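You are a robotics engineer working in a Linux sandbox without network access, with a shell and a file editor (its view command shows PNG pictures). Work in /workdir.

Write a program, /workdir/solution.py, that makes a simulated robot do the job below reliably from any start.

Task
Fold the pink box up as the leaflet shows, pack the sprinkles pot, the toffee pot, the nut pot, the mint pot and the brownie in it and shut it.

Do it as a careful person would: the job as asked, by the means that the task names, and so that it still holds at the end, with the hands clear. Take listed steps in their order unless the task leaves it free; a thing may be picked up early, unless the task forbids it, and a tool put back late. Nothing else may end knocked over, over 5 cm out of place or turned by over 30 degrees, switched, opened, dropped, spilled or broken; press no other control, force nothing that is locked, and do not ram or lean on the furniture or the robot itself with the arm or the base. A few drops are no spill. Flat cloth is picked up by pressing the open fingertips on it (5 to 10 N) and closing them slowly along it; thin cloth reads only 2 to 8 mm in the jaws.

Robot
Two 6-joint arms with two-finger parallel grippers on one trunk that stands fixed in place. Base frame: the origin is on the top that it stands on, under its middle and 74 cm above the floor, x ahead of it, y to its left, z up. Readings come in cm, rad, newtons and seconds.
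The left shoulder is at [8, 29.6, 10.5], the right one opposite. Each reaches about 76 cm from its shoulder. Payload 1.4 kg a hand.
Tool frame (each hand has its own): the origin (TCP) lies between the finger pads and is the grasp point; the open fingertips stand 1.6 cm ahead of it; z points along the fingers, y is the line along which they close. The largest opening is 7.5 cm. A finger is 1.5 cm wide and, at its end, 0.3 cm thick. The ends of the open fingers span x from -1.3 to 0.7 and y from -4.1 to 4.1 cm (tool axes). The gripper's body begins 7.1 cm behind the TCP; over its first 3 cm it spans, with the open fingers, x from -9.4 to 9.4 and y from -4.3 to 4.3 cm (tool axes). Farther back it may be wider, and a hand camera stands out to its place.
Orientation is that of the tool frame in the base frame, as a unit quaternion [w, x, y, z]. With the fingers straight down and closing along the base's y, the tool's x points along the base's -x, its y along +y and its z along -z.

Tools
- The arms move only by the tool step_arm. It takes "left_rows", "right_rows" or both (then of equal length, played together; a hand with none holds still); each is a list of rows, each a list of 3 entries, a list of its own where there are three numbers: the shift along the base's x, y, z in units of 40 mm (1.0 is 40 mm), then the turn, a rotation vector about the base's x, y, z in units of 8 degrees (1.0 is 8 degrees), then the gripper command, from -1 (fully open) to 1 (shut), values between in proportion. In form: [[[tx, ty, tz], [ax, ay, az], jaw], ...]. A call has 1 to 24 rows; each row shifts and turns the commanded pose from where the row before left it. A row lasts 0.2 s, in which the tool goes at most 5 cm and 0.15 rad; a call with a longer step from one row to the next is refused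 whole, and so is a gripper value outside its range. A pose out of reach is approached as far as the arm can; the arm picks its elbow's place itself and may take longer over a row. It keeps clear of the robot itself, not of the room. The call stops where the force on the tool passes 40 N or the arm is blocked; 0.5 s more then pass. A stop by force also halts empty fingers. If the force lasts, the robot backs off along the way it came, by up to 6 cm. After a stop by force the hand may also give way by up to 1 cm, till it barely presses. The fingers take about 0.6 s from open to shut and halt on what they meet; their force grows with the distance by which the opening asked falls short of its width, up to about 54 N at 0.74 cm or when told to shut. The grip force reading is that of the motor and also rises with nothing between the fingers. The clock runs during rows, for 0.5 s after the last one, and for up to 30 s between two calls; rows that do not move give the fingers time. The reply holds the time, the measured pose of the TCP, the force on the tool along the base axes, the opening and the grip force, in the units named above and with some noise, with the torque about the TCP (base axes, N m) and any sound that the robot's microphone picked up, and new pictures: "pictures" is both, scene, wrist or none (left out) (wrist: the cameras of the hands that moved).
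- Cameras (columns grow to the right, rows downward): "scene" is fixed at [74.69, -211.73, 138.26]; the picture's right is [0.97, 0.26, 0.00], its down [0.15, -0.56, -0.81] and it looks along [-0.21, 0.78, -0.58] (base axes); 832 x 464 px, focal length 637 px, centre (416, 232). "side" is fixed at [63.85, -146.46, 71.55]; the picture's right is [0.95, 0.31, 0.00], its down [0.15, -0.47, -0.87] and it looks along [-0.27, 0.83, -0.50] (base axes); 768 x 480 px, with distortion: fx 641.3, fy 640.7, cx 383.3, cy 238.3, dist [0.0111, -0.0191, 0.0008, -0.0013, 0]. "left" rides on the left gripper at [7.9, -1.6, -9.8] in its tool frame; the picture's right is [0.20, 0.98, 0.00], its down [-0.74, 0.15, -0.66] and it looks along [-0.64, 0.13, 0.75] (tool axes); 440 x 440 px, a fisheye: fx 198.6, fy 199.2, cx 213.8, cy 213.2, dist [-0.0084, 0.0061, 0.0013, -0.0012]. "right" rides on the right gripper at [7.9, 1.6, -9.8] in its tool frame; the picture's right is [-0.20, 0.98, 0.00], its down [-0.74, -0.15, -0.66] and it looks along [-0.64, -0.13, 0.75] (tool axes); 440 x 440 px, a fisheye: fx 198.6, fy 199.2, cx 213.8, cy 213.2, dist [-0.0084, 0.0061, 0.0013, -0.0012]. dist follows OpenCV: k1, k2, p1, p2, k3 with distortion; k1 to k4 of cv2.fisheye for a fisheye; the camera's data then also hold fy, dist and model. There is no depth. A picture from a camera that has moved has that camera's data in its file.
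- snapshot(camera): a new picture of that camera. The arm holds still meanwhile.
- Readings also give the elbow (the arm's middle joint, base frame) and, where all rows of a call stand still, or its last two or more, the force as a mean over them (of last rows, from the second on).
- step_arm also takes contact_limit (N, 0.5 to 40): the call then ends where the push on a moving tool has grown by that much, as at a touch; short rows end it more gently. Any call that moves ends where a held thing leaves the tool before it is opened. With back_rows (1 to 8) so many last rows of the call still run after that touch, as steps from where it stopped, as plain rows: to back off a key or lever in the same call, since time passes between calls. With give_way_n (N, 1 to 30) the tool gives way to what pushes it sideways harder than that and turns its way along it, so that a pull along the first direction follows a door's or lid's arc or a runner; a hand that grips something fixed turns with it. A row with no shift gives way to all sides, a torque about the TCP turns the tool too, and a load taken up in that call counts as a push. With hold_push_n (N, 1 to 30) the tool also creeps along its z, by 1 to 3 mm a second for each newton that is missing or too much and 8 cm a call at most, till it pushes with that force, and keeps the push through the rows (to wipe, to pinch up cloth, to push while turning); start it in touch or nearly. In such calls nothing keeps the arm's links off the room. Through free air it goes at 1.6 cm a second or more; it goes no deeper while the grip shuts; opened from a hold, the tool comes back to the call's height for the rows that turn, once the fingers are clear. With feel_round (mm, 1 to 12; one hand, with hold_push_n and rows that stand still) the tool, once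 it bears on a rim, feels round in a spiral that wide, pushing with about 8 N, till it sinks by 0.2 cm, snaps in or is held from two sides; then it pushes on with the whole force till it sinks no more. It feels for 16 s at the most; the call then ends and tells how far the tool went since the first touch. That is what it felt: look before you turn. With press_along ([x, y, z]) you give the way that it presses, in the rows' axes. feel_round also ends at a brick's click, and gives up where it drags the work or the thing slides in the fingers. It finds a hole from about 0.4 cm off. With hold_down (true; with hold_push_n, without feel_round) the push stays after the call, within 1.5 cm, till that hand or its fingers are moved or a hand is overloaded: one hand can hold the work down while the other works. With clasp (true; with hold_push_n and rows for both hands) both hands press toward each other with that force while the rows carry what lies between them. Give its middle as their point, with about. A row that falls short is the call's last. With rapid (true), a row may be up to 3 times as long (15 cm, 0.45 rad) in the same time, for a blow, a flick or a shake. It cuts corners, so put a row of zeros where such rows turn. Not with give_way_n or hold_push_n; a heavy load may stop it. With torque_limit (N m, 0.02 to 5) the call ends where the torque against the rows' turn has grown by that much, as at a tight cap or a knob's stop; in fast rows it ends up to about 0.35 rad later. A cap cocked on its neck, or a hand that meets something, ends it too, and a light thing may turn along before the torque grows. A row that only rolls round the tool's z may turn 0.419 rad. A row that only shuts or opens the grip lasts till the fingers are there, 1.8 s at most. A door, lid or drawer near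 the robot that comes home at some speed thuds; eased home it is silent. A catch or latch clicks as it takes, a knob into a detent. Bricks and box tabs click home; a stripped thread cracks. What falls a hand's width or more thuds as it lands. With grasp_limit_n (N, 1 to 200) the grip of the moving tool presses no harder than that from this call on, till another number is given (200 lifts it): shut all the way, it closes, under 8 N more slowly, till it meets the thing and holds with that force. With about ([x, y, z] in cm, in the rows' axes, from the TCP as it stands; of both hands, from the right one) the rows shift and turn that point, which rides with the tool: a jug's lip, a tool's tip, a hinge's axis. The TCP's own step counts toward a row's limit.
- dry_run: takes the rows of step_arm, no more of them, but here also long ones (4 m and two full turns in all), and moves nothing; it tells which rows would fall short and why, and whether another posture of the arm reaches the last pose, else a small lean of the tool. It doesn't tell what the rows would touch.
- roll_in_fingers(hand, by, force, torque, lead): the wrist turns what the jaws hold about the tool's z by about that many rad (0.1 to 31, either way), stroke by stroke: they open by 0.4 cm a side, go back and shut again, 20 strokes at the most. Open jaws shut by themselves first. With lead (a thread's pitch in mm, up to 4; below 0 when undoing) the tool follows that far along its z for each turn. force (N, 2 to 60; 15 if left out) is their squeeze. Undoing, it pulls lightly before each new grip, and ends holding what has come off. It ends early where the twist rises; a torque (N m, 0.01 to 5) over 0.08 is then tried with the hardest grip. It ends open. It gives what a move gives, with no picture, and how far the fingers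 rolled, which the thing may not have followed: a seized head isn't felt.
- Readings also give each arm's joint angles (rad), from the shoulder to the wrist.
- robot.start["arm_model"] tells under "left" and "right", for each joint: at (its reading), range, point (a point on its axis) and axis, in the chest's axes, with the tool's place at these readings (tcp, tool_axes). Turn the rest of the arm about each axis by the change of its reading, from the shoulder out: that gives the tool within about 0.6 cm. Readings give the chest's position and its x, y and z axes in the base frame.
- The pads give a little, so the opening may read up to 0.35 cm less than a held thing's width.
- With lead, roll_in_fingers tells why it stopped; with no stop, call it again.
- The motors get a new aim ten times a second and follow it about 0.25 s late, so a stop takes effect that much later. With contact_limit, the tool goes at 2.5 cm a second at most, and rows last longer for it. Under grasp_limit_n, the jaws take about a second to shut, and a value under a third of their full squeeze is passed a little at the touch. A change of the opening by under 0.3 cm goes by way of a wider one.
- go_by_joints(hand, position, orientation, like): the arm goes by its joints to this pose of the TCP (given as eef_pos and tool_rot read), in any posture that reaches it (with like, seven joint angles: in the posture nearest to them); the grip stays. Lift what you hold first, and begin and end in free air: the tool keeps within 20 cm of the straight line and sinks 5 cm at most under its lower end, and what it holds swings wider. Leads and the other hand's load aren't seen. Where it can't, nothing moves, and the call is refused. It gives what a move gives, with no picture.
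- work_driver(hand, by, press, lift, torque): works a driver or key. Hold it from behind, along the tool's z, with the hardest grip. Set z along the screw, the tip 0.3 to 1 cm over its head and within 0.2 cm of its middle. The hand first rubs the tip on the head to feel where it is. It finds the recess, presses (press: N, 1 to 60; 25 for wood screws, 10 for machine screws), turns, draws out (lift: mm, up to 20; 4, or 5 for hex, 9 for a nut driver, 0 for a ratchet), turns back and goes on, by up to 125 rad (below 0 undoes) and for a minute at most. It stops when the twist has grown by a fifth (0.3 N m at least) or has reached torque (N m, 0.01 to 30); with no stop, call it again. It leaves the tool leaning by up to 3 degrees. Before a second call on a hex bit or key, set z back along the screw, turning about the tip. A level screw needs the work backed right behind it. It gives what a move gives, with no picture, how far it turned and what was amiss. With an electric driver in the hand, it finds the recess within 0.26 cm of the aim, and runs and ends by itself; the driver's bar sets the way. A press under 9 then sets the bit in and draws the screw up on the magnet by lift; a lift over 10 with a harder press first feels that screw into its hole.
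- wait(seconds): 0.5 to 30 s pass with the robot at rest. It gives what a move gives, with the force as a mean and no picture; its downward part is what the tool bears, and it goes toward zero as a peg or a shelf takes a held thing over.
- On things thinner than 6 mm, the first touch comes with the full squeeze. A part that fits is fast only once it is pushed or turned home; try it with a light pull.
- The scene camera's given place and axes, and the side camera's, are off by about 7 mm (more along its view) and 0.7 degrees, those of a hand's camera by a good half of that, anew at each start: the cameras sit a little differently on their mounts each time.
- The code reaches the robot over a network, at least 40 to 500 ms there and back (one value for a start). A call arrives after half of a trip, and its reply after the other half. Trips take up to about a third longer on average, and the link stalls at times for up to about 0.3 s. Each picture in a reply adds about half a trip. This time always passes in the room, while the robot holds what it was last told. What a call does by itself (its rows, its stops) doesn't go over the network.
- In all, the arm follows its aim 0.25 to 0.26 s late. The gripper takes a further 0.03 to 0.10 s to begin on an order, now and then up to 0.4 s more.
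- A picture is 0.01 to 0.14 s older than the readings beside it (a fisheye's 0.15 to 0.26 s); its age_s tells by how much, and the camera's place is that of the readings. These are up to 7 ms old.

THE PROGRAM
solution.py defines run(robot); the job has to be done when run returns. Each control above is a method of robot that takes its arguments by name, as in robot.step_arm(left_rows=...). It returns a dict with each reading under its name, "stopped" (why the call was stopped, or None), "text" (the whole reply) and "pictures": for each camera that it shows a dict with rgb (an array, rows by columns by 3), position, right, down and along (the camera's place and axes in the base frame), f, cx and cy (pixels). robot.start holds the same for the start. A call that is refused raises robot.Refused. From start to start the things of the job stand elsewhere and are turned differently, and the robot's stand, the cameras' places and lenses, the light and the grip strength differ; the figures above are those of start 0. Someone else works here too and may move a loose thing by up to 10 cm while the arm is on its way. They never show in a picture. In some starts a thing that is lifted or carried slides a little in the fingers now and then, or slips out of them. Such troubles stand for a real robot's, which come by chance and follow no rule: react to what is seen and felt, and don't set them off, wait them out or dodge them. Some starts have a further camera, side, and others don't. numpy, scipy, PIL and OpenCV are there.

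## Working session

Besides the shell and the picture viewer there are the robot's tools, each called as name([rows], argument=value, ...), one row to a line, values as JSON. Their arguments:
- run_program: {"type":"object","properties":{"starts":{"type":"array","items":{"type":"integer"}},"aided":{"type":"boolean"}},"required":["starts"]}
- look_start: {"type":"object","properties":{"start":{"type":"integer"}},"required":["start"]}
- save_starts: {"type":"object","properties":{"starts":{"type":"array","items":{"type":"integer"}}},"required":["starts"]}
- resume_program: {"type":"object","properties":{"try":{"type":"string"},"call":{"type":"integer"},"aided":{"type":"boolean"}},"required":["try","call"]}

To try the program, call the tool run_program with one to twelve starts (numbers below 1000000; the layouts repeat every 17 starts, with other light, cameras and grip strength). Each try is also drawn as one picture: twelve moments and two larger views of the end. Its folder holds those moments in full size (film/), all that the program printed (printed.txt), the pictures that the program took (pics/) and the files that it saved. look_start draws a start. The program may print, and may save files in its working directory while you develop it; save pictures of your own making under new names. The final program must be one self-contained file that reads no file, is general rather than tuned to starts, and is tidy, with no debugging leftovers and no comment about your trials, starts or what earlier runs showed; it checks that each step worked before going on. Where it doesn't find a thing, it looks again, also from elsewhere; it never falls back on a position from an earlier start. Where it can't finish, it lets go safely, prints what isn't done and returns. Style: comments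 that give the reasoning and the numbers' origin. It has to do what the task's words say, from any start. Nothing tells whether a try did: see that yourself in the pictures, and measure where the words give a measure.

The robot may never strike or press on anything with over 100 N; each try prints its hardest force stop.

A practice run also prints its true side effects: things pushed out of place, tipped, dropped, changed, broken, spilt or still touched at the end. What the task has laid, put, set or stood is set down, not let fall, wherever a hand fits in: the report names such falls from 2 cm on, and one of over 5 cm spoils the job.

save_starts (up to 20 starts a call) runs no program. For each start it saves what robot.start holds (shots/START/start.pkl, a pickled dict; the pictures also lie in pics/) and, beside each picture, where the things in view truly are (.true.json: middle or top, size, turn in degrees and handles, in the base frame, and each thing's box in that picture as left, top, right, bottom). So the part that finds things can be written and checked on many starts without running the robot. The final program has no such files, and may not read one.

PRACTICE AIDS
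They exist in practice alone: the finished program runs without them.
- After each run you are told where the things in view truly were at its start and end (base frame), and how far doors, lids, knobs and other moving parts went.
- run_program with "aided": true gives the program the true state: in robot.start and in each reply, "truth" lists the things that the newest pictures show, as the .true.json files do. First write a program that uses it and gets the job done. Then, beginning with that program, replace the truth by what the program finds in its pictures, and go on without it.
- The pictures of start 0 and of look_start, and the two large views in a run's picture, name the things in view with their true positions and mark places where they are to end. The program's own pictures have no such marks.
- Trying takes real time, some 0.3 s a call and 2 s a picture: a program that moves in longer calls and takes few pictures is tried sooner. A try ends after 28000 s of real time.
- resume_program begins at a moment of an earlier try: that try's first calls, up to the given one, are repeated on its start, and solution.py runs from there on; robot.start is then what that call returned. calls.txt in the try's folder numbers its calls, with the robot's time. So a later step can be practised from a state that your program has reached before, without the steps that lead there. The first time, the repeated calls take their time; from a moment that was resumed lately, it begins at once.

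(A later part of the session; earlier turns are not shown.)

```bash
cd /workdir && sed -n 1,229p src/20_hand.py
```

```text
# ---------------------------------------------------------------- one hand
# The fingertips stand so far ahead of the TCP.
TIP = 1.6
MIRROR = np.diag([1.0, -1.0, 1.0])
# State of the calibration: 6 joint offsets, 3 sags, camera mount (3 turns, 3 shifts), box x, y, yaw, its creases.
JOINTS, SAG, TURN, SHIFT, BOX, FOLDS = slice(0, 6), slice(6, 9), slice(9, 12), slice(12, 15), slice(15, 18), slice(18, None)
STATE = 18 + len(CREASES)


# The hand's outermost points in tool axes: open fingertips, body, camera.
HULL = np.array([(x, y, z) for y in (-4.3, 4.3) for x, z in ((0, 1.7), (-9.4, -7.1), (-4, -7.1), (2, -7.1))] + [(10, y, -9) for y in (-1, 4)])
BODY = HULL[HULL[:, 2] < 0]
# More points on the hand, about 4 cm apart: between the fingers, on the body and round the wrist.
PROFILE = (0, 1.7), (-4, -3), (1, -3), (-9.4, -7.1), (-6, -7.1), (2, -7.1), (-9.4, -10)
SKIN = np.vstack([HULL, [(x, y, z) for y in (-4.3, 0, 4.3) for x, z in PROFILE], [(6, 1.6, -9)],
                  [(x, y, z) for x in (-8.4, -4.4, -0.4) for y in (-4, 0, 4) for z in (-13, -16.6, -20)]])


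def off_hand(P, p, R):
    """How far points are from the hand's body, wrist, camera and shut fingers."""
    q = (P - p) @ R; d = TIP - q[:, 2]
    blocks = (((-3.7, 0, -8.5), (5.7, 4.3, 1.7)), ((-4.4, 0, -15), (4, 4, 5)), ((8.5, 1.6, -10.5), (1.5, 1.5, 1.5)))
    fingers = np.max([0.84 * (-q[:, 0] - 0.7 - 0.65 * d), q[:, 0] - 1.4, np.abs(q[:, 1]) - 0.5 - 0.2 * d, -d, d - 8.7], 0)
    return np.min([fingers] + [(np.abs(q - middle) - half).max(1) for middle, half in blocks], 0)


def off_mast(P):
    """How far points are from the 5.5 cm round the mast that the robot keeps out of."""
    return np.hypot(P[:, 0], P[:, 1]) - 5.5


def off_foot(P):
    """How far points are from the plate that the arm stands on."""
    return (np.abs(P - SHOULDER * [1, 1, 0]) - [6, 11.5, 4.5]).max(1)


def lowest(p, R):
    """The height of the hand's lowest point."""
    return p[2] + (HULL @ R[2]).min()


def hover(p, R, over):
    """This pose raised till the hand is so high over the table; tilted outward where the wrist's stop calls for it."""
    tried = []
    for tilt in range(0, 64, 4):
        Q = rot(np.cross(outward(p), Z), tilt) @ R
        q = p + Z * max(0, over - lowest(p, Q)); tried.append((margin(q, Q) - 0.001 * tilt, q, Q))
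        if slack(q, Q) > 0.05 and margin(q, Q) > 0: return q, Q
    return max(tried, key=lambda t: t[0])[1:]


def mirrored(name):
    """This panel's name in the other hand's world."""
    return name[:-1] + {'L': 'R', 'R': 'L'}.get(name[-1], name[-1])


class Hand:
    """Moves one arm in true coordinates, and learns from the box how these differ from the readings.

    x is the state of the calibration and P its covariance, as in a Kalman filter. cmd is the pose last asked of the
    robot, and bias is how much is added to an aim to make up for the joints' friction."""
    def __init__(s, robot, name):
        s.robot, s.name = robot, name
        s.M = MIRROR if name == 'left' else np.eye(3)
        # A joint sags by so many degrees for each N m of the arm's weight. The spreads are the robot's stated errors.
        s.x = np.zeros(STATE); s.x[SAG] = np.radians([0.14, 0.27, 0.55])
        s.P = np.diag(np.r_[np.radians([1.0, 2, 2, 2.5, 2.5, 3]), np.radians([0.06, 0.12, 0.3]), np.radians([0.5] * 3), [0.4] * 3, 2, 2, 0.1, [0.002] * len(CREASES)] ** 2)
        s.read(robot.start); s.sync(); s.gap = s.opening; s.clicks = 0; s.adrift = False
        # These are set as they are found.
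        s.other = s.plan = s.leaflet = s.grey = None; s.things = []

    def read(s, reply):
        s.reply = reply; w, *v = reply[s.name + '_tool_rot']
        s.read_p = s.M @ np.array(reply[s.name + '_eef_pos'], float)
        s.read_R = s.M @ Rotation.from_quat([*v, w]).as_matrix() @ s.M
        s.force = s.M @ np.array(reply[s.name + '_wrist_force'], float)
        s.opening, s.squeeze = reply[s.name + '_opening'], reply[s.name + '_grip_force']; s.body = spheres(*s.pose())

    def picture(s, pic):
        """This picture as it would be in this hand's world."""
        if s.name == 'right': return pic
        pic = dict(pic, rgb=np.ascontiguousarray(pic['rgb'][:, ::-1]), cx=pic['rgb'].shape[1] - 1 - pic['cx'])
        for key, sign in (('position', 1), ('right', -1), ('down', 1), ('along', 1)): pic[key] = sign * MIRROR @ pic[key]
        if pic.get('model') == 'radial': pic['dist'] = np.array(pic['dist']) * [1, 1, 1, -1, 1]
        return pic

    @staticmethod
    def levers(p, R):
        """The joints' axes and places, and the torques that the links' weights (kg) put on the three level ones."""
        _, axes, at = joints(p, R)
        masses = ((1.2, (at[1] + at[2]) / 2, 1), (1.0, (at[2] + at[3]) / 2, 2), (0.6, at[4], 3), (0.9, p - 12 * R[:, 2], 3))
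        out = np.cross(axes[1], Z)
        return axes, at, np.array([sum(0.0981 * m * ((c - at[j]) @ out) for m, c, last in masses if j <= last) for j in (1, 2, 3)])

    def bent(s, p, R, sign):
        """Reading -> truth (sign 1), truth -> reading (sign -1)."""
        axes, at, torque = s.levers(p, R); d = s.x[JOINTS].copy(); d[1:4] += s.x[SAG] * torque
        for j in range(5, -1, -1):
            H = exp(sign * d[j] * axes[j]); p, R = at[j] + H @ (p - at[j]), H @ R
        return p, R

    def pose(s): return s.bent(s.read_p, s.read_R, 1)

    def sync(s):
        """After a stop, the robot aims at about where it is."""
        s.cmd = s.read_p, s.read_R; s.bias = np.zeros(6); s.adrift = True

    def anchor(s):
        """Rows go on from the robot's last aim, which is known only roughly after a stop. A move by joints names it outright."""
        x, y, z, w = Rotation.from_matrix(s.M @ s.cmd[1] @ s.M).as_quat().tolist()
        try:
            s.read(s.robot.go_by_joints(hand=s.name, position=(s.M @ s.cmd[0]).tolist(), orientation=[w, x, y, z], like=s.reply[s.name + '_joint angles']))
        except s.robot.Refused:
            TRACE(); return
        s.adrift = False; SHOW(s)

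    def note_leaflet(s, foot, axes, half):
        s.leaflet, s.other.leaflet = (foot, axes, half), (MIRROR @ foot, MIRROR @ axes, half)

    def off_leaflet(s, P):
        """How far points are from the leaflet, which is 27 cm high and leans back by 27 degrees."""
        foot, axes, half = s.leaflet; along, back, up = np.moveaxis((P - foot) @ axes, -1, 0)
        return np.max([np.abs(along) - half, up - 27, 0.45 * up - 0.89 * back], 0)

    def off_other(s, p, R, more=0.0):
        """How far this arm, at this pose, is from the other arm (grown by so much more), and its links from the leaflet, which they may pass closer."""
        a, b = spheres(p, R), s.other.body; links = a[a[:, 3] > 3]
        arms = np.linalg.norm(a[:, None, :3] - b[:, :3] @ MIRROR, axis=2) - a[:, 3:] - b[:, 3]
        return min(arms.min() - more, (s.off_leaflet(links[:, :3]) - links[:, 3]).min() + 2)

    def aim(s):
        """The true pose that the last command stands for."""
        return s.bent(*s.cmd, 1)

    def move(s, way, speed=3.0, turn=7.0, rest=0, picture=False, trimmed=False, may_stop=False, **options):
        """Through the poses (place, axes, gap; None: as before) at cm and degrees a row. Returns why it stopped.

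        rest: rows that stand still at the end. trimmed: keep the bias. Unless may_stop, a stop raises Stopped."""
        last, steps = (*s.aim(), s.gap), [(*s.cmd, s.gap)]; asked = []
        if way and not trimmed: s.bias = np.zeros(6)
        for p, R, g in way:
            pose = last[0] if p is None else p + s.bias[:3], last[1] if R is None else exp(s.bias[3:]) @ R, last[2] if g is None else g
            # The robot refuses a row of over 5 cm or 8.6 degrees, and ends the call at one out of reach.
            for q, Q, gap in steps_to(last, pose, speed, turn):
                steps += steps_to(steps[-1], (*within_reach(*s.bent(q, Q, -1)), gap), 4.9, 8.5); asked.append((*s.bent(q, Q, -1), gap))
            last = pose
        steps = steps[1:] + steps[-1:] * rest
        CHECK(s, asked)
        while steps:
            part, steps, rows = steps[:24], steps[24:], []
            for p, R, g in part:
                turned = log(s.M @ R @ s.cmd[1].T @ s.M)
                # The jaws make a change of under 0.3 cm by way of a wider opening, which would let go.
                if abs(g - s.gap) < 0.33 and 0 < g < 7.4: g = s.gap
                rows.append([(s.M @ (p - s.cmd[0]) / 4).tolist(), (np.degrees(turned) / 8).tolist(), float(np.clip(1 - g / 3.75, -1, 1))])
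                s.cmd, s.gap = (p, R), g
            s.read(s.robot.step_arm(**{s.name + '_rows': rows}, pictures='wrist' if picture and not steps else 'none', **options))
            s.clicks += s.reply['text'].count('click')
            why = s.reply['stopped'] or ('out of reach' if 'out of reach' in s.reply['text'] else None)
            if why:
                s.sync(); break
        if way or why: SHOW(s)
        if why and not may_stop: raise Stopped(why)
        return why

    def go(s, p=None, R=None, gap=None, **options): return s.move([(p, R, gap)], **options)

    def grip(s, limit):
        """Shut the jaws, and wait till they bear on something: under a low limit they close slowly."""
        s.press([(None, None, 0)], rest=2, grasp_limit_n=limit)
        for _ in range(5):
            if s.squeeze > 0.5 * min(limit, 50): break
            s.move([], rest=2, may_stop=True)

    def holds(s):
        """Whether the jaws are shut on one of the things to pack, which are held more lightly than the card."""
        return s.gap == 0 and 3.5 < s.opening < 6 and s.squeeze < 25

    def note_lag(s):
        """Let the next trimmed moves ask for as much more as the arm now falls short."""
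        q, Q = s.pose(); a, A = s.aim(); s.bias = np.r_[a - q, log(A @ Q.T)]

    def trim(s, p, R, **options):
        """In free air: take out what the joints' friction left of the way."""
        s.note_lag()
        return s.go(p, R, rest=1, trimmed=True, **options)

    def press(s, way, **options):
        """A move against card that is not gripped: the robot may take its sliding for a lost load, and stop."""
        bias = s.bias
        for pose in way:
            for last in (False, False, True):
                s.bias = bias; why = s.go(*pose, trimmed=True, may_stop=not last, **options)
                if not why: break
                if 'left the tool' not in why: raise Stopped(why)

    def track(s, way, most=26.0, **options):
        """Push something that gives: each step asks for as much more as the soft arm fell short at the last one."""
        for pose in way:
            s.note_lag(); s.press([pose], **{'speed': 2.0, 'turn': 8.0, **options}); TIPS(s, pose)
            if np.linalg.norm(s.force) > most: raise Stopped('the card does not give')

    def settle(s, p, R, gap=None, within=0.13, **options):
        """Go to this pose, and trim till the hand is there."""
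        s.go(p, R, gap, **options)
        for _ in range(3):
            if np.linalg.norm(s.pose()[0] - p) < within: break
            s.trim(p, R)

    def descend(s, p, R, heights, gap=None, **options):
        """Down to this pose in stages. The joints' friction then acts one way only, and each stage makes up for the last one's error.
        Returns whether the way was free; friction alone reads up to 8 N."""
        s.go(*hover(p + heights[0] * Z, R, -9), gap, speed=2, **options)
        for z in heights[1:]:
            if s.force[2] > 9: return False
            s.note_lag(); s.go(*hover(p + z * Z, R, -9), speed=1.5, trimmed=True, **options)
        return s.pose()[0][2] < p[2] + 0.9

    def round_leaflet(s, poses):
        """The way on from the first of these poses, drawn toward the shoulder where it comes within 4 cm of the leaflet."""
        def drawn_in(p, R, cm): return p - outward(p) * np.clip(foot_room(p, R) - 11.5, 0, cm), R
        def need(p, R): return next((cm for cm in range(50) if s.off_leaflet(p - cm * outward(p) + HULL @ R.T).min() > 4), 0)
        needs = [0] + [need(*pose) for pose in poses[1:-1]] + [0]
        # The arm draws in a step early and reaches out a step late, or it would cut the corner.
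        needs = [max(needs[max(0, k - 1):k + 2]) for k in range(len(poses))]
        way = [drawn_in(*pose, cm) for pose, cm in zip(poses, needs)]
        return (way if needs[0] else way[1:]) + (poses[-1:] if needs[-1] else [])
```

```bash
cd /workdir && grep -B7 -A6 'FAILED' runs/086_start168/log.txt | cut -c1-230; sed -n '/^def flatten/,/^def stands/p' src/30_fold.py | head -70; sed -n '/^def shut/,$p' src/40_lid.py; grep -B12 -A14 "FAILED Stopped('the card does not" runs/086_start166/log.txt | grep -v '!!' | cut -c1-200
```

```text
#198r fold_side:1418  t=423 box[14.5  -1.89  5.69] err[-0.17 -0.05 -0.  ] r[-1.1  0.1 -0. ] F[-2.  3. -1.] o=3.98/4.00 g=0.0  
#199r fold_side:1418  t=425 box[13.67 -1.93  5.02] err[-0.32  0.16  0.02] r[ 0.2  0.7 -0.1] F[ 2. -1.  0.] o=3.98/4.00 g=0.0  
#200r fold_side:1418  t=426 box[13.95 -2.22  5.04] err[-0.36  0.04  0.05] r[-0.2  0.7 -0.2] F[-1.  0. -0.] o=3.98/4.00 g=0.1  
#201r fold_side:1419  t=428 box[12.06 -2.67  2.9 ] err[-0.2   0.37 -0.04] r[ 0.9  0.4 -0.5] F[ 4. -0.  1.] o=3.98/4.00 g=0.1  
#202r fold_side:1420  t=429 box[12.3  -2.9   3.18] err[ 0.    0.04 -0.26] r[ 0.1 -0.4 -0. ] F[ 2. -1. -1.] o=1.01/0.00 g=0.2  
#203r fold_side:1421  t=434 box[ 6.16 -2.57  5.83] err[0. 0. 0.] r[0. 0. 0.] F[-0.  2.  5.] o=0.23/0.00 g=31.6 stopped in row 14 (right hand): the force on the tool passed its limit at 43 N (the readings are from after th 
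fold_side was stopped: stopped in row 14 (right hand): the force on the tool passed its limit at 43 N (the readings are from after the stop); the commanded pose is now the measured one
FAILED Stopped('stopped in row 14 (right hand): the force on the tool passed its limit at 43 N (the readings are from after the stop); the commanded pose is now the measured one') ['fold_side:1421', 'move:666']
#204    peek BOX[26.6,-42.1,0.2] 64 tilt0 earFR=19 sideL=75 sideR=99
#205r get_clear:2052  t=436 box[ 6.04 -2.35  5.84] err[-0.12  0.22  0.  ] r[ 0.6  0.6 -0.3] F[ 0. -2.  0.] o=1.49/1.53 g=0.0  
#206r get_clear:2054  t=438 box[ 5.41 -1.58 15.55] err[-0.03  0.01 -0.13] r[ 0.1 -0.  -1.1] F[-0.  0. -0.] o=1.49/1.53 g=0.0  
#207r work:2072       t=439 box[ 5.4  -1.31 15.6 ] err[-0.02  0.28  0.06] r[ 0.7  0.2 -0. ] F[ 0. -1.  0.] o=1.49/1.53 g=0.1  
#208r anchor:618      t=440 box[ 5.4  -1.36 15.48] err[-0.01  0.23 -0.06] r[0.6 0.1 0.1] F[-0. -1.  1.] o=1.49/1.53 g=0.0  
#209r work:2072       t=444 box[ 0.11 -2.13 11.01] err[ 0.11 -0.12  0.01] r[-0.8 -0.3  0.5] F[ 0. -1.  2.] o=7.47/7.50 g=0.0  
def flatten(h, name, spots, peak):
    """Fold an upright panel to this angle, nearly flat on its parent: one finger holds that down, just beyond the panel's sweep."""
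    at, axis = axis_of(name); out = np.cross(Z, axis); width = WIDTH[name[:4]]; c, B = h.box()
    anchor = min(width + 0.8, 7.0 - width * math.cos(math.radians(h.angles[name])))
    def pose(along, pitch, cam, lean, gap, z=0.0, press=0.0):
        R = rot(axis, lean) @ rot(out, pitch) @ frame(-Z, cam * axis)
        tip = at + along * axis - anchor * out + Z * (CARD / 2 + z + 0.45 * abs(R[2, 0]) + 0.3 * math.sin(math.radians(lean)))
        p = tip + gap / 2 * rot(axis, lean) @ out - REACH * R[:, 2]
        return (*loaded(c + B @ p, B @ R, -press * B @ (Z + 0.1 * out), c + B @ tip), gap)
    way = [w for angle, w in FLATTEN.items() if angle <= peak and not 0 < w[1] - FLATTEN[peak][1] < 0.4]
    grips = [(np.array([*spot, 0]) @ axis, pitch, cam) for spot in spots for pitch in (0, 10, -10, 20, -20) for cam in (1, -1)]
    grip = grips[best(h, [[pose(*g, 0, 7.5, 6)] + [pose(*g, *w) for w in way] for g in grips])]
    h.travel(*pose(*grip, 0, 7.5, 9), grasp_limit_n=25); h.settle(*pose(*grip, 0, 7.5, 0.8), within=0.2, speed=2)
    h.go(*pose(*grip, 0, 7.5, 0, 16), rest=1, trimmed=True)
    for w in way:
        h.go(*pose(*grip, *w, 0, 20), turn=8, trimmed=True)
    PEEK(h)
    h.move([], rest=3)
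    # A panel that is let back slowly rests about 5 degrees steeper than one that snaps back.
    h.move([pose(*grip, *w, 0, 16) for w in way[-2::-1]] + [pose(*grip, 0, 7.5, 0, 8), pose(*grip, 0, 7.5, 9)], turn=8, trimmed=True)


def fold_side(h, side):
    """Clamp the half-raised side wall and fold it flat on the base, since it springs back by about 75 degrees."""
    wall = 'side' + 'LR'[side > 0]
    up = [(a, a, CARD) for a in np.linspace(45, 153, 11)]
    def pose(grip, *how): return h.on('base', *astride(wall, *grip, *how))
    grips = [(side * 3.2, side * pitch, -side) for pitch in (15, 22, 30, 38)]
    grip = grips[best(h, [[pose(g, 45, 45, 3, -0.6)] + [pose(g, *w) for w in up] for g in grips])]
    # The lower finger goes in just under the wall's edge.
    q, Q = pose(grip, 45, 45, CARD); normal = h.dir(-side, 0, 1) / math.sqrt(2); gap = 4.0
    edge = h.on(wall, (side * 13.8, 0, 0), Q)[0]
    start = q + normal * ((edge - q) @ normal - 0.5 + gap / 2) + 0.4 * Q[:, 2]
    h.travel(start - 4 * Q[:, 2], Q, gap, over=7); h.settle(start - 3 * Q[:, 2], Q, within=0.2)
    h.go(start, Q, speed=1.5, trimmed=True)
    h.move([(start + (q - start) / 2, Q, 2.0), (q, Q, 0)], speed=0.5, rest=2, grasp_limit_n=40, trimmed=True)
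    h.move([(*pose(grip, *w), 0) for w in up + up[-2:3:-1]], turn=6, trimmed=True)
    h.go(None, None, 3, grasp_limit_n=200, trimmed=True)
    q, Q = h.pose(); h.go(q - 5 * Q[:, 2])


def tipped(box, hinge, degrees):
    """The box's pose when it is turned about the crease at this y, which stays on the table."""
    c, B = box; at = c + B @ [0, hinge, 0]; H = rot(B[:, 0], degrees)
    return at + H @ (c - at), H @ B


def carry(h, *stations, spots=(0, -5, 5), depth=2.6):
    """Hold the box by a side wall and take it through these poses, each a list of small steps."""
    plans = []
    for side in (-1, 1):
        wall = 'side' + 'LR'[side > 0]
        for y in spots:
            for pitch in (10, 25, 18, -5, -20):
                for cam in (Y, -Y):
                    p, R = (side * (13.8 + REACH - depth), y, CARD / 2), frame(rot(Z, side * pitch) @ (-side * X), cam)
                    plans.append([h.on(wall, p, R, b) for b in [h.box()] + sum(stations, [])])
    (q, Q), *way = plans[best(h, plans)]
    h.travel(q - (depth + 1) * Q[:, 2], Q, 3.5, grasp_limit_n=200); h.go(q, Q, speed=1.5)
    h.go(None, None, 0, rest=2, grasp_limit_n=200)
    for steps in stations:
        h.move([(*w, 0) for w in way[:len(steps)]], speed=1.5, turn=4, rest=1); way = way[len(steps):]
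    h.put(stations[-1][-1])
    h.go(None, None, 3)
    q, Q = h.pose(); h.go(q - (depth + 2.4) * Q[:, 2])


# ---------------------------------------------------------------- the second hand
def call_helper(g, h, x, y):
    """Bring the other hand over this point of the box, and let it see the box for itself."""
def shut(h, start):
    """The other hand pushes the lid over from this angle, while this one holds the box and then makes a ramp that leads the flap in."""
    g = h.other; g.expect(back=h.angles['back'], lid=h.angles['lid'])
    p, R, _ = behind_lid(g, start, 0.5); g.travel(p - 4 * R[:, 2], R, 0, grasp_limit_n=200)
    h.study([glance(h, -2, -11, 11, 60)], (0.5, 1))
    q, Q, gap = astride_front(h, 2.2, 3.2, 0); h.travel(q + 5 * Z, Q, gap, grasp_limit_n=200)
    if not h.descend(q, Q, (3.2, 1.5, 0)): raise Stopped('the jaws do not get astride the front wall')
    h.go(None, None, 0, rest=2, grasp_limit_n=35, trimmed=True); PEEK(h)
    q, Q = h.pose(); c, B = h.box(); h.put((c + B[:, 1] * ((q - c) @ B[:, 1] + 8.81), B))
    g.read(h.reply); g.settle(p - 3 * R[:, 2], R, within=0.2); g.go(p, R, speed=1.2, trimmed=True)
    g.move([behind_lid(g, up) for up in (*np.linspace(start, 40, 5), *range(50, 111, 10), 118)], speed=1.2, turn=4, trimmed=True); PEEK(h)
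    # The flap would land on the front wall's top. The jaws rise and lean out, so that it slides in along the inner finger.
    h.read(g.reply); h.go(None, None, 1.5, grasp_limit_n=200, trimmed=True)
    h.track([astride_front(h, *w) for w in ((1.0, 1.5, 0), (0.7, 1.5, 12), (0.5, 1.5, 22), (0.5, 1.5, 26))], speed=0.6, turn=4); PEEK(h)
    g.read(h.reply); g.press([behind_lid(g, up) for up in (130, 140)], speed=1.2, turn=4)
    g.track([behind_lid(g, up) for up in (150, 155, 160, 165, 170, 173)], most=15, speed=0.6); PEEK(h)
    h.read(g.reply); h.withdraw(5, 2)
    # A lid that is not pushed fully home springs open again.
    g.track([behind_lid(g, up) for up in (177, 180, 183, 186)], speed=0.6); PEEK(h)
    p, R = g.pose(); g.go(p + 1.5 * Z, R, speed=0.3); g.go(p + 5 * Z, R, speed=1)
    g.draw_in()


def is_shut(h):
    """An open lid stands too steep to be seen from above, but it leaves the things in sight."""
    view = glance(h, -2, -11, 11, 60)
    if len(spot(h, [view], h.at(0, 0, 0), 9, KIT)) > 1:
        h.expect(5, back=42, lid=45)
        return False
    look(h, 0, 13, (1.5, 3), lid=(90, 75), back=(88,))
    return h.angles['back'] + h.angles['lid'] > 175
#723l shut:2028       t=1414 box[-2.95  1.99 10.59] err[-0.17 -0.49  2.11] r[-4.  -0.5  0.4] F[-0.  6.  2.] o=0.01/0.00 g=38.7  
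      tips [-2.9  0.5  9.7] [-2.9  0.5  9.7] off [ 0.1 -0.2  0.2] [ 0.1 -0.2  0.2]
#724l shut:2028       t=1416 box[-2.95  1.56  9.66] err[-0.1  -0.69  2.11] r[-4.2 -0.6  0.6] F[-1.  5.  2.] o=0.01/0.00 g=38.7  
      tips [-2.9  0.2  8.7] [-2.9  0.1  8.7] off [ 0.1 -0.2 -0. ] [ 0.1 -0.2 -0. ]
#725l shut:2028       t=1416 box[-2.96  1.39  9.41] err[-0.05 -0.73  2.55] r[-5.  -0.9  0.6] F[-0.  6.  4.] o=0.01/0.00 g=38.5  
      tips [-2.9  0.   8.4] [-2.9 -0.   8.4] off [ 0.1 -0.   0.4] [ 0.1 -0.   0.4]
#726l shut:2028       t=1418 box[-2.5   0.36  4.66] err[ 0.88 -5.39  8.4 ] r[-18.7  -4.8  -0.2] F[-1.  7. 22.] o=0.01/0.00 g=37.9  
      tips [-2.5 -1.   3.6] [-2.5 -1.   3.6] off [ 0.5 -0.8 -3.6] [ 0.5 -0.8 -3.6]
shut was stopped: the card does not give
FAILED Stopped('the card does not give') ['shut:2028', 'track:704']
#727    peek BOX[33.8,-37.5,0.2] 32 tilt0 earFL=90 earFR=90 flap=108 front=90 inner=102 lid=88 sideR=89 top=77 wingR=95
#728l get_clear:2052  t=1420 box[-2.81 -0.2   6.85] err[-0.3  -0.68  2.58] r[-4.7 -1.4  0. ] F[-0.  8.  6.] o=1.28/1.31 g=0.0  
#729l get_clear:2054  t=1421 box[-3.42  2.15 16.54] err[-0.49 -0.17  1.08] r[-2.  -0.1  0. ] F[-0.  6. -1.] o=1.3/1.31 g=0.1  
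#730r get_clear:2052  t=1422 box[-0.27 -9.2   6.24] err[0.07 0.37 0.2 ] r[ 1.  -0.2  0.2] F[ 1. -2.  0.] o=2.81/2.79 g=0.1  
#731r get_clear:2054  t=1424 box[ -1.51 -10.56  15.62] err[-0.03 -0.13 -0.07] r[ 0.4  1.1 -0.1] F[ 1. -3. -0.] o=2.8/2.79 g=0.0  
#732l get_clear:2055  t=1428 box[-11.82  46.99  18.27] err[-0.59 -0.15  0.32] r[-0.5 -0.1 -0.6] F[ 0. -1.  2.] o=7.47/7.50 g=0.1  
#733r is_shut:2038    t=1432 box[ -1.93 -10.81  11.17] err[0.07 0.17 0.17] r[ 0.4 -0.3  1. ] F[-1. -1.  1.] o=7.47/7.50 g=0.0  
#735l shut:2016       t=1438 box[-5.42 34.84  4.51] err[-0.69  1.03 -0.35] r[2.4 1.1 0.3] F[0. 1. 1.] o=0.0/0.00 g=38.2  
#736r shut:2017       t=1439 box[ -1.92 -10.87  11.14] err[0.09 0.12 0.15] r[ 0.3 -0.1  0.7] F[-1.  4. -1.] o=7.47/7.50 g=0.1  
#737    fit r 37/39+46/64 A=1.9 box[ 32.6 -35.7] 32.8  | T: BOX[33.1,-36.4,0.2] 32 tilt0 earFL=90 earFR=90 flap=84 front=90 inner=102 sideL=90 sideR=89 top=77 wingL=98
#739r shut:2018       t=1448 box[-0.4  -8.77 10.01] err[-0.01  0.04  0.04] r[ 0.6  0.7 -0.5] F[ 1. -2.  1.] o=3.17/3.20 g=0.0  
```

```bash
cd /workdir && grep -n 'def SHOW' -A12 dev/hooks.py; sed -n '/^#712/,/^#728/p' runs/086_start166/log.txt | cut -c1-260; sed -n '724,729p' runs/086_start166/calls.txt | cut -c1-400; sed -n '/^def behind_lid/,/^def shut/p' src/40_lid.py; sed -n '/^def within_reach/,/^def /p' src/00_head.py
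```

```text
55:def SHOW(h):
56-    LOG.append((h.cmd,h.read_p,h.read_R,h.force,h.M[1,1]*h.M@np.array(h.reply[h.name+'_torque']),h.reply['stopped']))
57-    if type(h.robot.robot).__name__!='Mock': pickle.dump(LOG,open('moves.pkl','wb'))
58-    r=h.reply; p,R=h.pose(); a,A=h.aim(); c,B=h.box()
59-    extra=[l[:150] for l in r['text'].split('\n') if l and not l.startswith(('left_','right_','chest','clock','stop','picture')) and 'allow a turn' not in l]
60-    print(f"#{h.robot.n}{h.name[0]} {where():15s} t={r['clock']:.0f} box{B.T@(p-c)} err{B.T@(p-a)} r{np.degrees(B.T@log(R@A.T)).round(1)} F{(B.T@h.force).round(0)} o={h.opening}/{h.gap:.2f} g={r[h.name+'_grip_force']} {(r['stopped'] or '')[:110]}",extra or '')
61-SHORT={'left side':'sideL','right side':'sideR','left front ear':'earFL','right front ear':'earFR','left back ear':'earBL','right back ear':'earBR','front wall':'front','wall top':'top','inner wall':'inner','back wall':'back','lid':'lid','lid flap':'flap','left lid wing':'wingL','right lid wing':'wingR'}
62-def TRUTH(h):
63-    if not hasattr(h.robot,'fresh'): return ''
64-    out=[]
65-    for n in h.robot.fresh:
66-        t=h.robot.truth[n]
67-        if 'moves' in t and abs(t['now'])>1.4: out.append(f"{SHORT.get(n[9:],n)}={t['now']:.0f}")
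#712l shut:2022       t=1395 box[-5.5  30.59  2.61] err[-0.55  0.48 -0.12] r[ 0.7  0.1 -0.3] F[0. 2. 1.] o=0.01/0.00 g=38.5  
   !! other arm 2.9 row 30 of 35 left shut:2023 [30.52 29.75 18.7 ] [ 1.16  0.59  1.51 -0.22  1.76  1.75]
#714l shut:2023       t=1404 box[-3.2   6.1  14.95] err[-0.52 -0.06  0.97] r[-1.6 -0.4 -0.7] F[-1.  5.  1.] o=0.01/0.00 g=38.8  
#715r shut:2025       t=1404 box[-0.19 -8.9   4.85] err[ 0.06 -0.08  0.26] r[-0.1  0.4  0.3] F[ 0.  1. -0.] o=1.48/1.50 g=0.2  
#716r shut:2026       t=1406 box[-0.18 -8.82  5.96] err[ 0.27 -0.09  0.05] r[-0.3 -0.   0.6] F[ 0.  0. -2.] o=1.48/1.50 g=0.0  
      tips [ 0.5 -9.6  4.4] [ 0.5 -8.1  4.4] off [ 0.2  0.  -0.2] [ 0.2 -0.  -0.2]
#717r shut:2026       t=1407 box[-0.49 -9.34  6.35] err[ 0.17 -0.38  0.13] r[-1.2  0.3 -0.3] F[-0.  4. -1.] o=1.48/1.50 g=0.0  
      tips [ 0.2 -9.8  4.7] [ 0.2 -8.3  5. ] off [-0.1 -0.3  0.1] [-0.1 -0.3  0. ]
#718r shut:2026       t=1409 box[-0.53 -9.49  6.19] err[ 0.04 -0.58  0.04] r[-1.9  0.2 -0.2] F[-1.  3. -1.] o=1.49/1.50 g=0.4  
      tips [ 0.2 -9.6  4.5] [ 0.2 -8.2  5. ] off [-0.1 -0.2 -0.1] [-0.1 -0.2 -0.1]
#719r shut:2026       t=1410 box[-0.34 -9.58  6.04] err[ 0.1  -0.79 -0.1 ] r[-2.6  0.2  0.5] F[ 0.  2. -1.] o=1.49/1.50 g=1.3  
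      tips [ 0.4 -9.6  4.3] [ 0.3 -8.2  5. ] off [ 0.1 -0.2 -0.1] [ 0.  -0.2 -0.2]
   !! other arm 2.0 row 1 of 2 left shut:2027 [32.81 33.3  16.4 ] [ 1.14  0.79  1.27 -0.19  1.69  1.72]
#720l shut:2027       t=1411 box[-3.1   4.69 14.  ] err[-0.41  0.1   0.98] r[-1.2 -0.1 -0.5] F[-1.  6.  1.] o=0.01/0.00 g=38.0  
   !! other arm 1.6 row 1 of 2 left shut:2027 [33.5  34.45 15.51] [ 1.13  0.87  1.1  -0.03  1.68  1.72]
#721l shut:2027       t=1412 box[-3.01  3.35 13.52] err[-0.33  0.02  1.41] r[-2.   0.  -0.2] F[-1.  6.  1.] o=0.01/0.00 g=38.6  
   !! other arm 1.6 row 0 of 5 left shut:2028 [33.59 34.6  14.96] [1.13 0.88 1.07 0.01 1.68 1.72]
#722l shut:2028       t=1413 box[-2.91  2.34 11.4 ] err[-0.23 -0.29  1.85] r[-3.1 -0.3  0.1] F[-1.  5.  1.] o=0.01/0.00 g=38.5  
      tips [-2.9  0.9 10.6] [-2.9  0.8 10.6] off [ 0.1 -0.3  0.4] [ 0.1 -0.3  0.4]
   !! other arm 2.0 row 0 of 2 left shut:2028 [34.05 35.28 12.3 ] [1.13 1.   0.86 0.22 1.68 1.72]
#723l shut:2028       t=1414 box[-2.95  1.99 10.59] err[-0.17 -0.49  2.11] r[-4.  -0.5  0.4] F[-0.  6.  2.] o=0.01/0.00 g=38.7  
      tips [-2.9  0.5  9.7] [-2.9  0.5  9.7] off [ 0.1 -0.2  0.2] [ 0.1 -0.2  0.2]
   !! other arm 2.4 row 0 of 2 left shut:2028 [34.24 35.45 11.25] [1.13 1.06 0.74 0.33 1.68 1.73]
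#724l shut:2028       t=1416 box[-2.95  1.56  9.66] err[-0.1  -0.69  2.11] r[-4.2 -0.6  0.6] F[-1.  5.  2.] o=0.01/0.00 g=38.7  
      tips [-2.9  0.2  8.7] [-2.9  0.1  8.7] off [ 0.1 -0.2 -0. ] [ 0.1 -0.2 -0. ]
   !! other arm 2.8 row 0 of 2 left shut:2028 [34.41 35.59 10.39] [1.13 1.13 0.6  0.45 1.68 1.73]
#725l shut:2028       t=1416 box[-2.96  1.39  9.41] err[-0.05 -0.73  2.55] r[-5.  -0.9  0.6] F[-0.  6.  4.] o=0.01/0.00 g=38.5  
      tips [-2.9  0.   8.4] [-2.9 -0.   8.4] off [ 0.1 -0.   0.4] [ 0.1 -0.   0.4]
   !! margin -0.2 row 1 of 2 shut:2028 [1.13 1.32 0.24 0.69 1.69 1.74] [-0.06 -0.2 ] [34.65 35.82  8.78]
#726l shut:2028       t=1418 box[-2.5   0.36  4.66] err[ 0.88 -5.39  8.4 ] r[-18.7  -4.8  -0.2] F[-1.  7. 22.] o=0.01/0.00 g=37.9  
      tips [-2.5 -1.   3.6] [-2.5 -1.   3.6] off [ 0.5 -0.8 -3.6] [ 0.5 -0.8 -3.6]
shut was stopped: the card does not give
FAILED Stopped('the card does not give') ['shut:2028', 'track:704']
#727    peek BOX[33.8,-37.5,0.2] 32 tilt0 earFL=90 earFR=90 flap=108 front=90 inner=102 lid=88 sideR=89 top=77 wingR=95
#728l get_clear:2052  t=1420 box[-2.81 -0.2   6.85] err[-0.3  -0.68  2.58] r[-4.7 -1.4  0. ] F[-0.  8.  6.] o=1.28/1.31 g=0.0  
724 1415.5 s step_arm
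725 1416.5 s step_arm
726 1417.7 s step_arm
727 1417.8 s snapshot
728 1419.5 s step_arm
729 1421.4 s step_arm
def behind_lid(g, up, off=0.0):
    """The shut fingers against the outside of the lid, which stands at this angle to the table. At first its end rests on their back."""
    lid = max(min(10, (up - 18) / 3), up - 90)
    reach, pitch = np.interp(up, (12, 30, 90, 120, 170), (14.8, 14.2, 10, 9, 9.5)), np.interp(up, (30, 55, 130, 170), (33, 22, 22, 38))
    point, A = g.on('lid', (np.interp(up, (30, 90), (-5.5, -3)), 14.28 + reach, -off), np.eye(3), back=up - lid, lid=lid)
    ahead = rot(Z, np.interp(up, (50, 120), (-20, -8))) @ outward(point)
    R = frame(rot(np.cross(Z, ahead), pitch) @ ahead, -Z) @ rot(Z, 90)
    rim = (FINGERS - TIP * Z) @ R.T @ A
    return point - rim[rim[:, 1] + reach < 17.3, 2].max() * A[:, 2] - TIP * R[:, 2], R, 0


def astride_front(h, depth, gap, lean):
    """The jaws astride the front wall, the inner finger's tip so far below its top; with a gap to spare, they stand evenly round it."""
    t = math.radians(lean); spare = max(0, gap * math.cos(t) - 0.97 - depth * math.tan(t))
    return across(h, -8.33 + depth * math.tan(t) + spare / 2, 5.45 - depth, gap, lean, pitch=24)


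def shut(h, start):
def within_reach(p, R):
    """This pose, or the one next to it that the joints' stops allow."""
    q = joints(p, R)[0]; allowed = np.clip(q, JOINT_LOW + 0.03, JOINT_HIGH - 0.03)
    return (p, R) if (q == allowed).all() else forward(allowed)


def steps_to(a, b, cm, degrees):
```

```bash
cd /workdir && sed -n '/^SHOULDER/,$p' src/00_head.py; grep -h '!! margin -' runs/08[56]_*/log.txt | sed 's/row [0-9]* of [0-9]* //' | awk '{print $3,$4,$5,$6,$7,$8,$9,$10,$11}' | cut -c1-80
```

```text
SHOULDER = np.array([6.0, -30.0, 10.5])
UPPER_ARM, FOREARM, FOREARM_BEND, WRIST_LINK = 26.4, 25.224, 0.2402, 7.4
WRIST_TO_TCP = np.array([4.4, 0.0, 16.62])
JOINT_LOW = np.array([-2.583, -1.536, FOREARM_BEND + 0.2, -1.536, 0.035, -2.059])
JOINT_HIGH = np.array([3.019, 2.059, 3.054, 1.536, 3.107, 2.059])


def joints(p, R):
    """Joint angles for a tool pose, with each joint's axis and a point on it."""
    wrist = p - R @ WRIST_TO_TCP
    w = wrist - SHOULDER
    q1 = math.atan2(w[1], w[0])
    out, side = np.array([math.cos(q1), math.sin(q1), 0]), np.array([-math.sin(q1), math.cos(q1), 0])
    z = R[:, 2]
    pitch = math.atan2(z @ out, z[2]) % (2 * math.pi)
    link = math.sin(pitch) * out + math.cos(pitch) * Z
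    u, v = (w - WRIST_LINK * link) @ out - 2, (w - WRIST_LINK * link)[2]
    cos_elbow = (u * u + v * v - UPPER_ARM ** 2 - FOREARM ** 2) / (2 * UPPER_ARM * FOREARM)
    elbow = math.acos(min(1, max(-1, cos_elbow)))
    q2 = math.atan2(u, v) - math.atan2(FOREARM * math.sin(elbow), UPPER_ARM + FOREARM * math.cos(elbow))
    q3 = elbow + FOREARM_BEND
    x0 = math.cos(pitch) * out - math.sin(pitch) * Z
    y0 = np.cross(z, x0)
    q = np.array([q1, q2, q3, pitch - q2 - q3, math.acos(min(1, max(-1, z @ side))),
                  math.atan2(R[:, 0] @ y0, R[:, 0] @ x0)])
    p2 = SHOULDER + 2 * out
    p3 = p2 + UPPER_ARM * (math.sin(q2) * out + math.cos(q2) * Z)
    return q, np.array([Z, side, side, side, x0, z]), np.array([SHOULDER, p2, p3, wrist - WRIST_LINK * link, wrist, wrist])


def forward(q):
    """The tool pose for these joint angles."""
    out, side = heading(math.degrees(q[0])), heading(math.degrees(q[0]) + 90)
    def along(angle): return math.sin(angle) * out + math.cos(angle) * Z
    pitch = q[1] + q[2] + q[3]
    wrist = SHOULDER + 2 * out + UPPER_ARM * along(q[1]) + FOREARM * along(q[1] + q[2] - FOREARM_BEND) + WRIST_LINK * along(pitch)
    z = math.sin(q[4]) * along(pitch) + math.cos(q[4]) * side
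    R = exp(q[5] * z) @ frame(z, along(pitch + math.pi / 2))
    return wrist + R @ WRIST_TO_TCP, R


def outward(p):
    """The level direction from the shoulder to this point."""
    return unit((p - SHOULDER) * [1, 1, 0])


def radius(p):
    """How far this point is from the axis of the arm's first joint."""
    return math.hypot(*(p - SHOULDER)[:2])


def foot_room(p, R):
    """How far the hand's camera is from the axis of the arm's first joint."""
    return radius(p + R @ [7.9, 1.6, -9.8])


def slack(p, R):
    """How far (rad) the nearest joint is from its stop."""
    q = joints(p, R)[0]
    return min((q - JOINT_LOW).min(), (JOINT_HIGH - q).min())


def margin(p, R):
    """The joints' slack or, if less, how far the hand's camera is from the arm's own foot (15 cm count as 1)."""
    return min(slack(p, R), (foot_room(p, R) - 9.5) / 15)


def spheres(p, R):
    """Balls (middle, radius) that cover the arm: upper arm, forearm, wrist link, wrist motor, hand, rail, camera, fingers."""
    _, axes, at = joints(p, R); wrist = at[4]
    rods = ((at[1], at[2], 3.8), (at[2], at[3], 3.8), (at[3], wrist - 4 * axes[4], 3.5), (wrist, wrist - 6 * axes[4], 3.5), (wrist, wrist + 8 * R[:, 2], 4),
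            (p + R @ [-8, 0, -8.6], p + R @ [2, 0, -8.6], 3), (p + R @ [0, 0, -12], p + R @ [9, 1.6, -11], 2.5), (p + R @ [-2, 0, -7], p, 2.5))
    return np.array([(*(a + (b - a) * t), r) for a, b, r in rods for t in np.linspace(0, 1, 2 + int(np.linalg.norm(b - a) / 3))])


def within_reach(p, R):
    """This pose, or the one next to it that the joints' stops allow."""
    q = joints(p, R)[0]; allowed = np.clip(q, JOINT_LOW + 0.03, JOINT_HIGH - 0.03)
    return (p, R) if (q == allowed).all() else forward(allowed)


def steps_to(a, b, cm, degrees):
    """Even steps from one pose (place, axes, gap) to another, none longer than given."""
    r = log(b[1] @ a[1].T); n = max(1, math.ceil(max(np.linalg.norm(b[0] - a[0]) / cm, math.degrees(np.linalg.norm(r)) / degrees) - 1e-6))
    return [(a[0] + (b[0] - a[0]) * t, exp(r * t) @ a[1], a[2] + (b[2] - a[2]) * t) for t in np.arange(1, n + 1) / n]


# N cm per rad, measured by pressing a fingertip on the table.
STIFFNESS = np.array([200.0, 300, 350, 18, 17, 8]) * 100


def loaded(p, R, force, point):
    """The pose to ask for, so that the soft joints stand at (p, R) while the tool presses with this force at this point."""
    _, axes, at = joints(p, R)
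    give = np.cross(axes, point - at) @ force / STIFFNESS
    for j in range(5, -1, -1):
        H = exp(give[j] * axes[j])
        p, R = at[j] + H @ (p - at[j]), H @ R
    return p, R
-0.2 shut:1996 [1.14 1.27 0.24 0.63 1.62 1.64] [
-0.03 carry:1442 [0.04 0.87 0.84 1.56 2.16 0.94] [
-0.02 carry:1448 [0.56 0.49 1.45 1.55 2.08 1.33] [
-0.24 carry:1442 [0.02 0.92 0.76 1.77 1.95 1.04] [
-0.04 carry:1442 [-0.01 0.85 1.01 1.58 1.96 1.01] [
-0.13 carry:1448 [0.55 0.56 1.35 1.67 1.82 1.42] [-0.03
-0.0 carry:1448 [0.49 0.47 1.45 1.54 1.96 1.34] [
-0.1 shut:1996 [1.13 1.21 0.34 0.63 1.65 1.61] [
-0.08 shut:1996 [1.1 1.2 0.36 0.62 1.67 1.66] [
-0.22 carry:1443 [-0.09 1.02 0.54 1.75 1.96 0.89] [
-0.04 carry:1449 [0.42 0.57 1.3 1.57 1.86 1.25] [
-0.2 shut:2032 [1.07 1.27 0.24 0.77 1.63 1.6 ]
-0.0 carry:1443 [ 0.9 0.25 1.77 1.54 2.01 -1.45]
-0.01 fold_edge:1929 [-1.52 0.32 1.72 1.55 0.62 -0.79] [
-0.02 shut:2026 [-0.61 0.65 1.3 1.55 1.03 -1.16] [
-0.04 shut:2028 [1.1 1.27 0.4 0.71 1.63 1.63] [
-0.2 shut:2032 [1.1 1.3 0.24 0.72 1.62 1.63] [-0.02
-0.2 shut:2028 [1.13 1.32 0.24 0.69 1.69 1.74] [-0.06
-0.11 shut:2028 [1.13 1.27 0.33 0.62 1.69 1.73] [-0.11]
-0.02 shut:2028 [1.12 1.25 0.42 0.66 1.69 1.71] [
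-0.02 shut:2031 [1.13 1.25 0.42 0.67 1.69 1.7 ]
-0.02 shut:2031 [1.13 1.27 0.42 0.66 1.69 1.69] [
-0.03 shut:2031 [1.13 1.29 0.41 0.66 1.7 1.69] [
-0.09 shut:2032 [1.12 1.27 0.35 0.56 1.66 1.73] [-0.04
-0.2 shut:2032 [1.12 1.31 0.24 0.68 1.66 1.73] [
-0.2 shut:2032 [1.11 1.29 0.24 0.65 1.63 1.69] [-0.02
```

```bash
cd /workdir && grep -l 'margin -0.22' runs/086*/log.txt; grep -B6 -A22 'margin -0.22' runs/086*/log.txt -h | cut -c1-230; echo; grep -B4 -A22 'margin -0.24' runs/085_start145/log.txt -h | grep -v '!!' | cut -c1-230; sed -n '/^def room/,/^def best/p' src/30_fold.py
```

```text
runs/086_start163/log.txt
#284r carry:1448      t=571 box[-10.09  -5.1    2.98] err[0.38 0.34 0.06] r[ 0.5 -0.7  0. ] F[1. 0. 0.] o=3.01/3.00 g=0.0  
#285r carry:1449      t=572 box[-13.14  -3.14   7.29] err[-0.07 -0.51 -0.14] r[-1.1  0.7 -1.2] F[ 0.  0. -2.] o=3.01/3.00 g=0.1  
#286r work:2072       t=577 box[ 0.34 -3.83 11.02] err[0.36 0.14 0.03] r[-0.1 -1.  -0.5] F[-2.  2. -2.] o=7.5/7.50 g=0.1  
#289r work:2072       t=586 box[ 0.25 -3.7  10.97] err[ 0.26  0.27 -0.03] r[ 0.  -0.2  1. ] F[ 1. -1.  0.] o=7.5/7.50 g=0.0  
#290    fit r 148/159+144/262 79/120+163/280 A=1.6 box[ 34.3 -40.1] 33.4 sideL=65~1.0 sideR=66~0.8 front=18~0.4 | T: BOX[35.7,-40.0,0.2] 34 tilt0 earBL=92 earBR=91 earFL=92 earFR=88 front=17 sideL=57 sideR=63
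plan carry:1442 40 -0.06
   !! margin -0.22 row 8 of 9 carry:1443 [-0.09  1.02  0.54  1.75  1.96  0.89] [ 0.2   0.17  0.15 -0.01 -0.22] [ 47.58 -37.01   7.15]
#291r carry:1443      t=590 box[18.33 -9.32  6.04] err[ 2.06 -1.39  0.1 ] r[-3.8 -4.7 -0.5] F[-3.  2. -2.] o=3.5/3.50 g=0.1  
   !! margin 0.01 row 4 of 5 carry:1443 [-0.12  0.92  0.86  1.52  1.96  0.86] [0.03 0.03 0.02 0.02 0.01] [ 46.77 -38.38   3.93]
#292r carry:1443      t=592 box[11.74 -5.61  3.47] err[ 1.09 -0.39 -0.43] r[-1.4 -1.9 -0.4] F[ 2. -1.  0.] o=3.5/3.50 g=0.0  
#293r carry:1444      t=593 box[11.39 -5.43  3.41] err[ 0.75 -0.22 -0.49] r[-0.9 -1.4 -0.3] F[ 4. -4. -0.] o=0.0/0.00 g=38.7  
   !! other arm -0.1 row 17 of 18 right carry:1446 [ 35.18 -19.29   3.78] [0.38 0.53 1.55 1.36 1.87 1.21]
   !! leaflet 0.2 17 [10.  4. -9.] 27 18 9 of 18 right carry:1446
#294r carry:1446      t=597 box[11.29 16.68  3.98] err[ 0.14 -0.1  -0.04] r[-0.3  0.3  0.4] F[ 3. -1.  1.] o=0.0/0.00 g=38.4  ['the right forearm leant on something, up to 6 N']
   !! other arm -0.1 row 0 of 1 right carry:1448 [ 35.16 -19.3    3.78] [0.38 0.53 1.55 1.36 1.87 1.21]
   !! leaflet 0.2 0 [10.  4. -9.] 27 18 9 of 1 right carry:1448
#295r carry:1448      t=598 box[10.48 -5.06  3.96] err[ 0.13 -0.08 -0.06] r[-0.1  0.4  0.4] F[ 2. -1.  0.] o=2.99/3.00 g=0.0  
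   !! other arm -0.2 row 1 of 2 right carry:1449 [ 36.15 -17.19   8.21] [0.42 0.57 1.3  1.57 1.86 1.25]
   !! margin -0.04 row 1 of 2 carry:1449 [0.42 0.57 1.3  1.57 1.86 1.25] [ 0.07 -0.04] [ 36.15 -17.19   8.21]
   !! leaflet 0.2 0 [10.  4. -9.] 27 19 11 of 2 right carry:1449
#296r carry:1449      t=599 box[14.36 -4.79  7.75] err[ 0.41 -0.13 -0.07] r[-0.6 -0.5  0.7] F[-2.  0. -0.] o=2.99/3.00 g=0.1  
   !! other arm 1.1 row 0 of 10 right bring:2081 [ 37.81 -16.44   9.11] [0.43 0.5  1.33 1.47 1.86 1.25]
   !! leaflet -0.1 0 [10.  4. -9.] 27 21 14 of 10 right bring:2081
#297r bring:2081      t=602 box[-0.13 -5.86 11.49] err[-0.11  0.12  0.  ] r[-0.3  1.  -0.3] F[ 3. -1.  1.] o=7.47/7.50 g=0.1  
#300r bring:2081      t=611 box[-0.11 -5.91 11.48] err[-0.08  0.07 -0.01] r[-0.   0.4 -0.8] F[ 1. -1.  2.] o=7.47/7.50 g=0.0  
#301    fit r 1/106+22/192 0/196+22/278 A=0.1 box[ 22.9 -24. ] 41.4 sideL=69~1.5 sideR=69~2.0 | T: BOX[34.7,-40.3,0.2] 32 tilt0 earBL=92 earBR=91 sideL=57 sideR=66
#302    fit r 165/172+212/286 A=1.9 box[ 33.2 -40.4] 31.4 sideL=65~5.6 sideR=68~1.1 | T: BOX[34.7,-40.3,0.2] 32 tilt0 earBL=92 earBR=91 sideL=57 sideR=66
#302    fit r 166/171+211/287 A=1.9 box[ 33.1 -40.4] 31.5 sideL=66~5.3 sideR=68~1.1 | T: BOX[34.7,-40.3,0.2] 32 tilt0 earBL=92 earBR=91 sideL=57 sideR=66
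#302    fit r 168/172+212/286 A=1.9 box[ 33.2 -40.4] 31.3 sideL=65~5.3 sideR=67~1.0 | T: BOX[34.7,-40.3,0.2] 32 tilt0 earBL=92 earBR=91 sideL=57 sideR=66

#291r work:2036       t=606 box[ 0.22 -3.9  10.87] err[ 0.22  0.11 -0.13] r[-0.5 -0.9  0.5] F[-1.  2. -1.] o=7.46/7.50 g=0.0  
#294r work:2036       t=616 box[ 0.29 -3.96 10.84] err[ 0.28  0.05 -0.16] r[ 0.  -0.3 -1.1] F[-2.  1. -0.] o=7.46/7.50 g=0.1  
#295    fit r 127/136+216/288 168/182+195/294 A=1.8 box[ 35.4 -39.5] 34.7 sideL=57~0.7 sideR=64~0.7 front=18~0.4 | T: BOX[35.0,-39.4,0.2] 35 tilt0 earBL=94 earBR=91 earFL=93 earFR=93 front=18 sideL=58 sideR=59
plan carry:1441 30 -0.04
#296r carry:1442      t=622 box[16.96 -2.36  5.63] err[-0.18  0.39  0.11] r[0.  0.2 0. ] F[-2.  3. -1.] o=3.45/3.50 g=0.0  
#297r carry:1442      t=624 box[12.19 -0.86  3.18] err[ 0.39  0.06 -0.22] r[-0.3 -0.6 -0.9] F[ 3. -2. -0.] o=3.45/3.50 g=0.1  
#298r carry:1443      t=625 box[12.03 -0.76  3.11] err[ 0.22  0.16 -0.28] r[ 0.  -0.3 -0.7] F[ 4. -2.  2.] o=0.01/0.00 g=42.6  
#299r carry:1445      t=630 box[ 9.88 21.55  3.77] err[ 0.19 -0.09 -0.2 ] r[-0.6 -0.1  0.2] F[ 1. -1. -0.] o=0.01/0.00 g=42.9  ['the right forearm leant on something, up to 9 N']
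#300r carry:1447      t=631 box[10.52 -0.08  3.72] err[ 0.   -0.08 -0.25] r[-0.3 -0.  -0. ] F[ 1. -1. -0.] o=3.01/3.00 g=0.2  
#301r carry:1448      t=632 box[16.45  0.31  6.57] err[ 0.2   0.23 -0.16] r[-0.3 -0.1  0.4] F[-3. -0. -0.] o=3.01/3.00 g=0.0  
#302r bring:2045      t=635 box[-0.09 -5.92 11.25] err[-0.1   0.09 -0.25] r[-0.   1.1 -0.7] F[ 1. -1.  0.] o=7.5/7.50 g=0.1  
#305r bring:2045      t=644 box[-0.08 -6.11 11.3 ] err[-0.09 -0.1  -0.2 ] r[-0.1  0.4 -1. ] F[ 1. -1. -0.] o=7.5/7.50 g=0.0  
#306    fit r 15/114+20/232 1/205+5/267 A=0.1 box[ 24.7 -22. ] 39.4 sideL=60~2.9 sideR=60~2.3 | T: BOX[33.9,-39.5,0.2] 35 tilt0 earBL=93 earBR=91 sideL=59 sideR=66
#307    fit r 166/175+243/312 A=1.9 box[ 34.5 -39.4] 35.5 sideL=59~6.4 sideR=69~0.9 | T: BOX[33.9,-39.5,0.2] 35 tilt0 earBL=93 earBR=91 sideL=59 sideR=66
#307    fit r 167/175+245/314 A=1.9 box[ 33.9 -39.6] 35.4 sideL=61~1.4 sideR=69~0.9 | T: BOX[33.9,-39.5,0.2] 35 tilt0 earBL=93 earBR=91 sideL=59 sideR=66
def room(h, poses, enough=0.3):
    """How far these poses keep the joints from their stops (rad), and the hand from the table, the leaflet and the other arm (10 cm count as 1)."""
    least = min(enough, *[min(margin(p, R), (p[2] + (BODY @ R[2]).min() - 0.7) / 5, (h.off_leaflet(p + HULL @ R.T).min() - 1) / 10) for p, R, *_ in poses])
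    return least if least < 0 else min(least, *[(h.off_other(p, R) - 1.5) / 10 for p, R, *_ in poses[::max(1, len(poses) // 5)]])


def best(h, plans, avoid=None):
```

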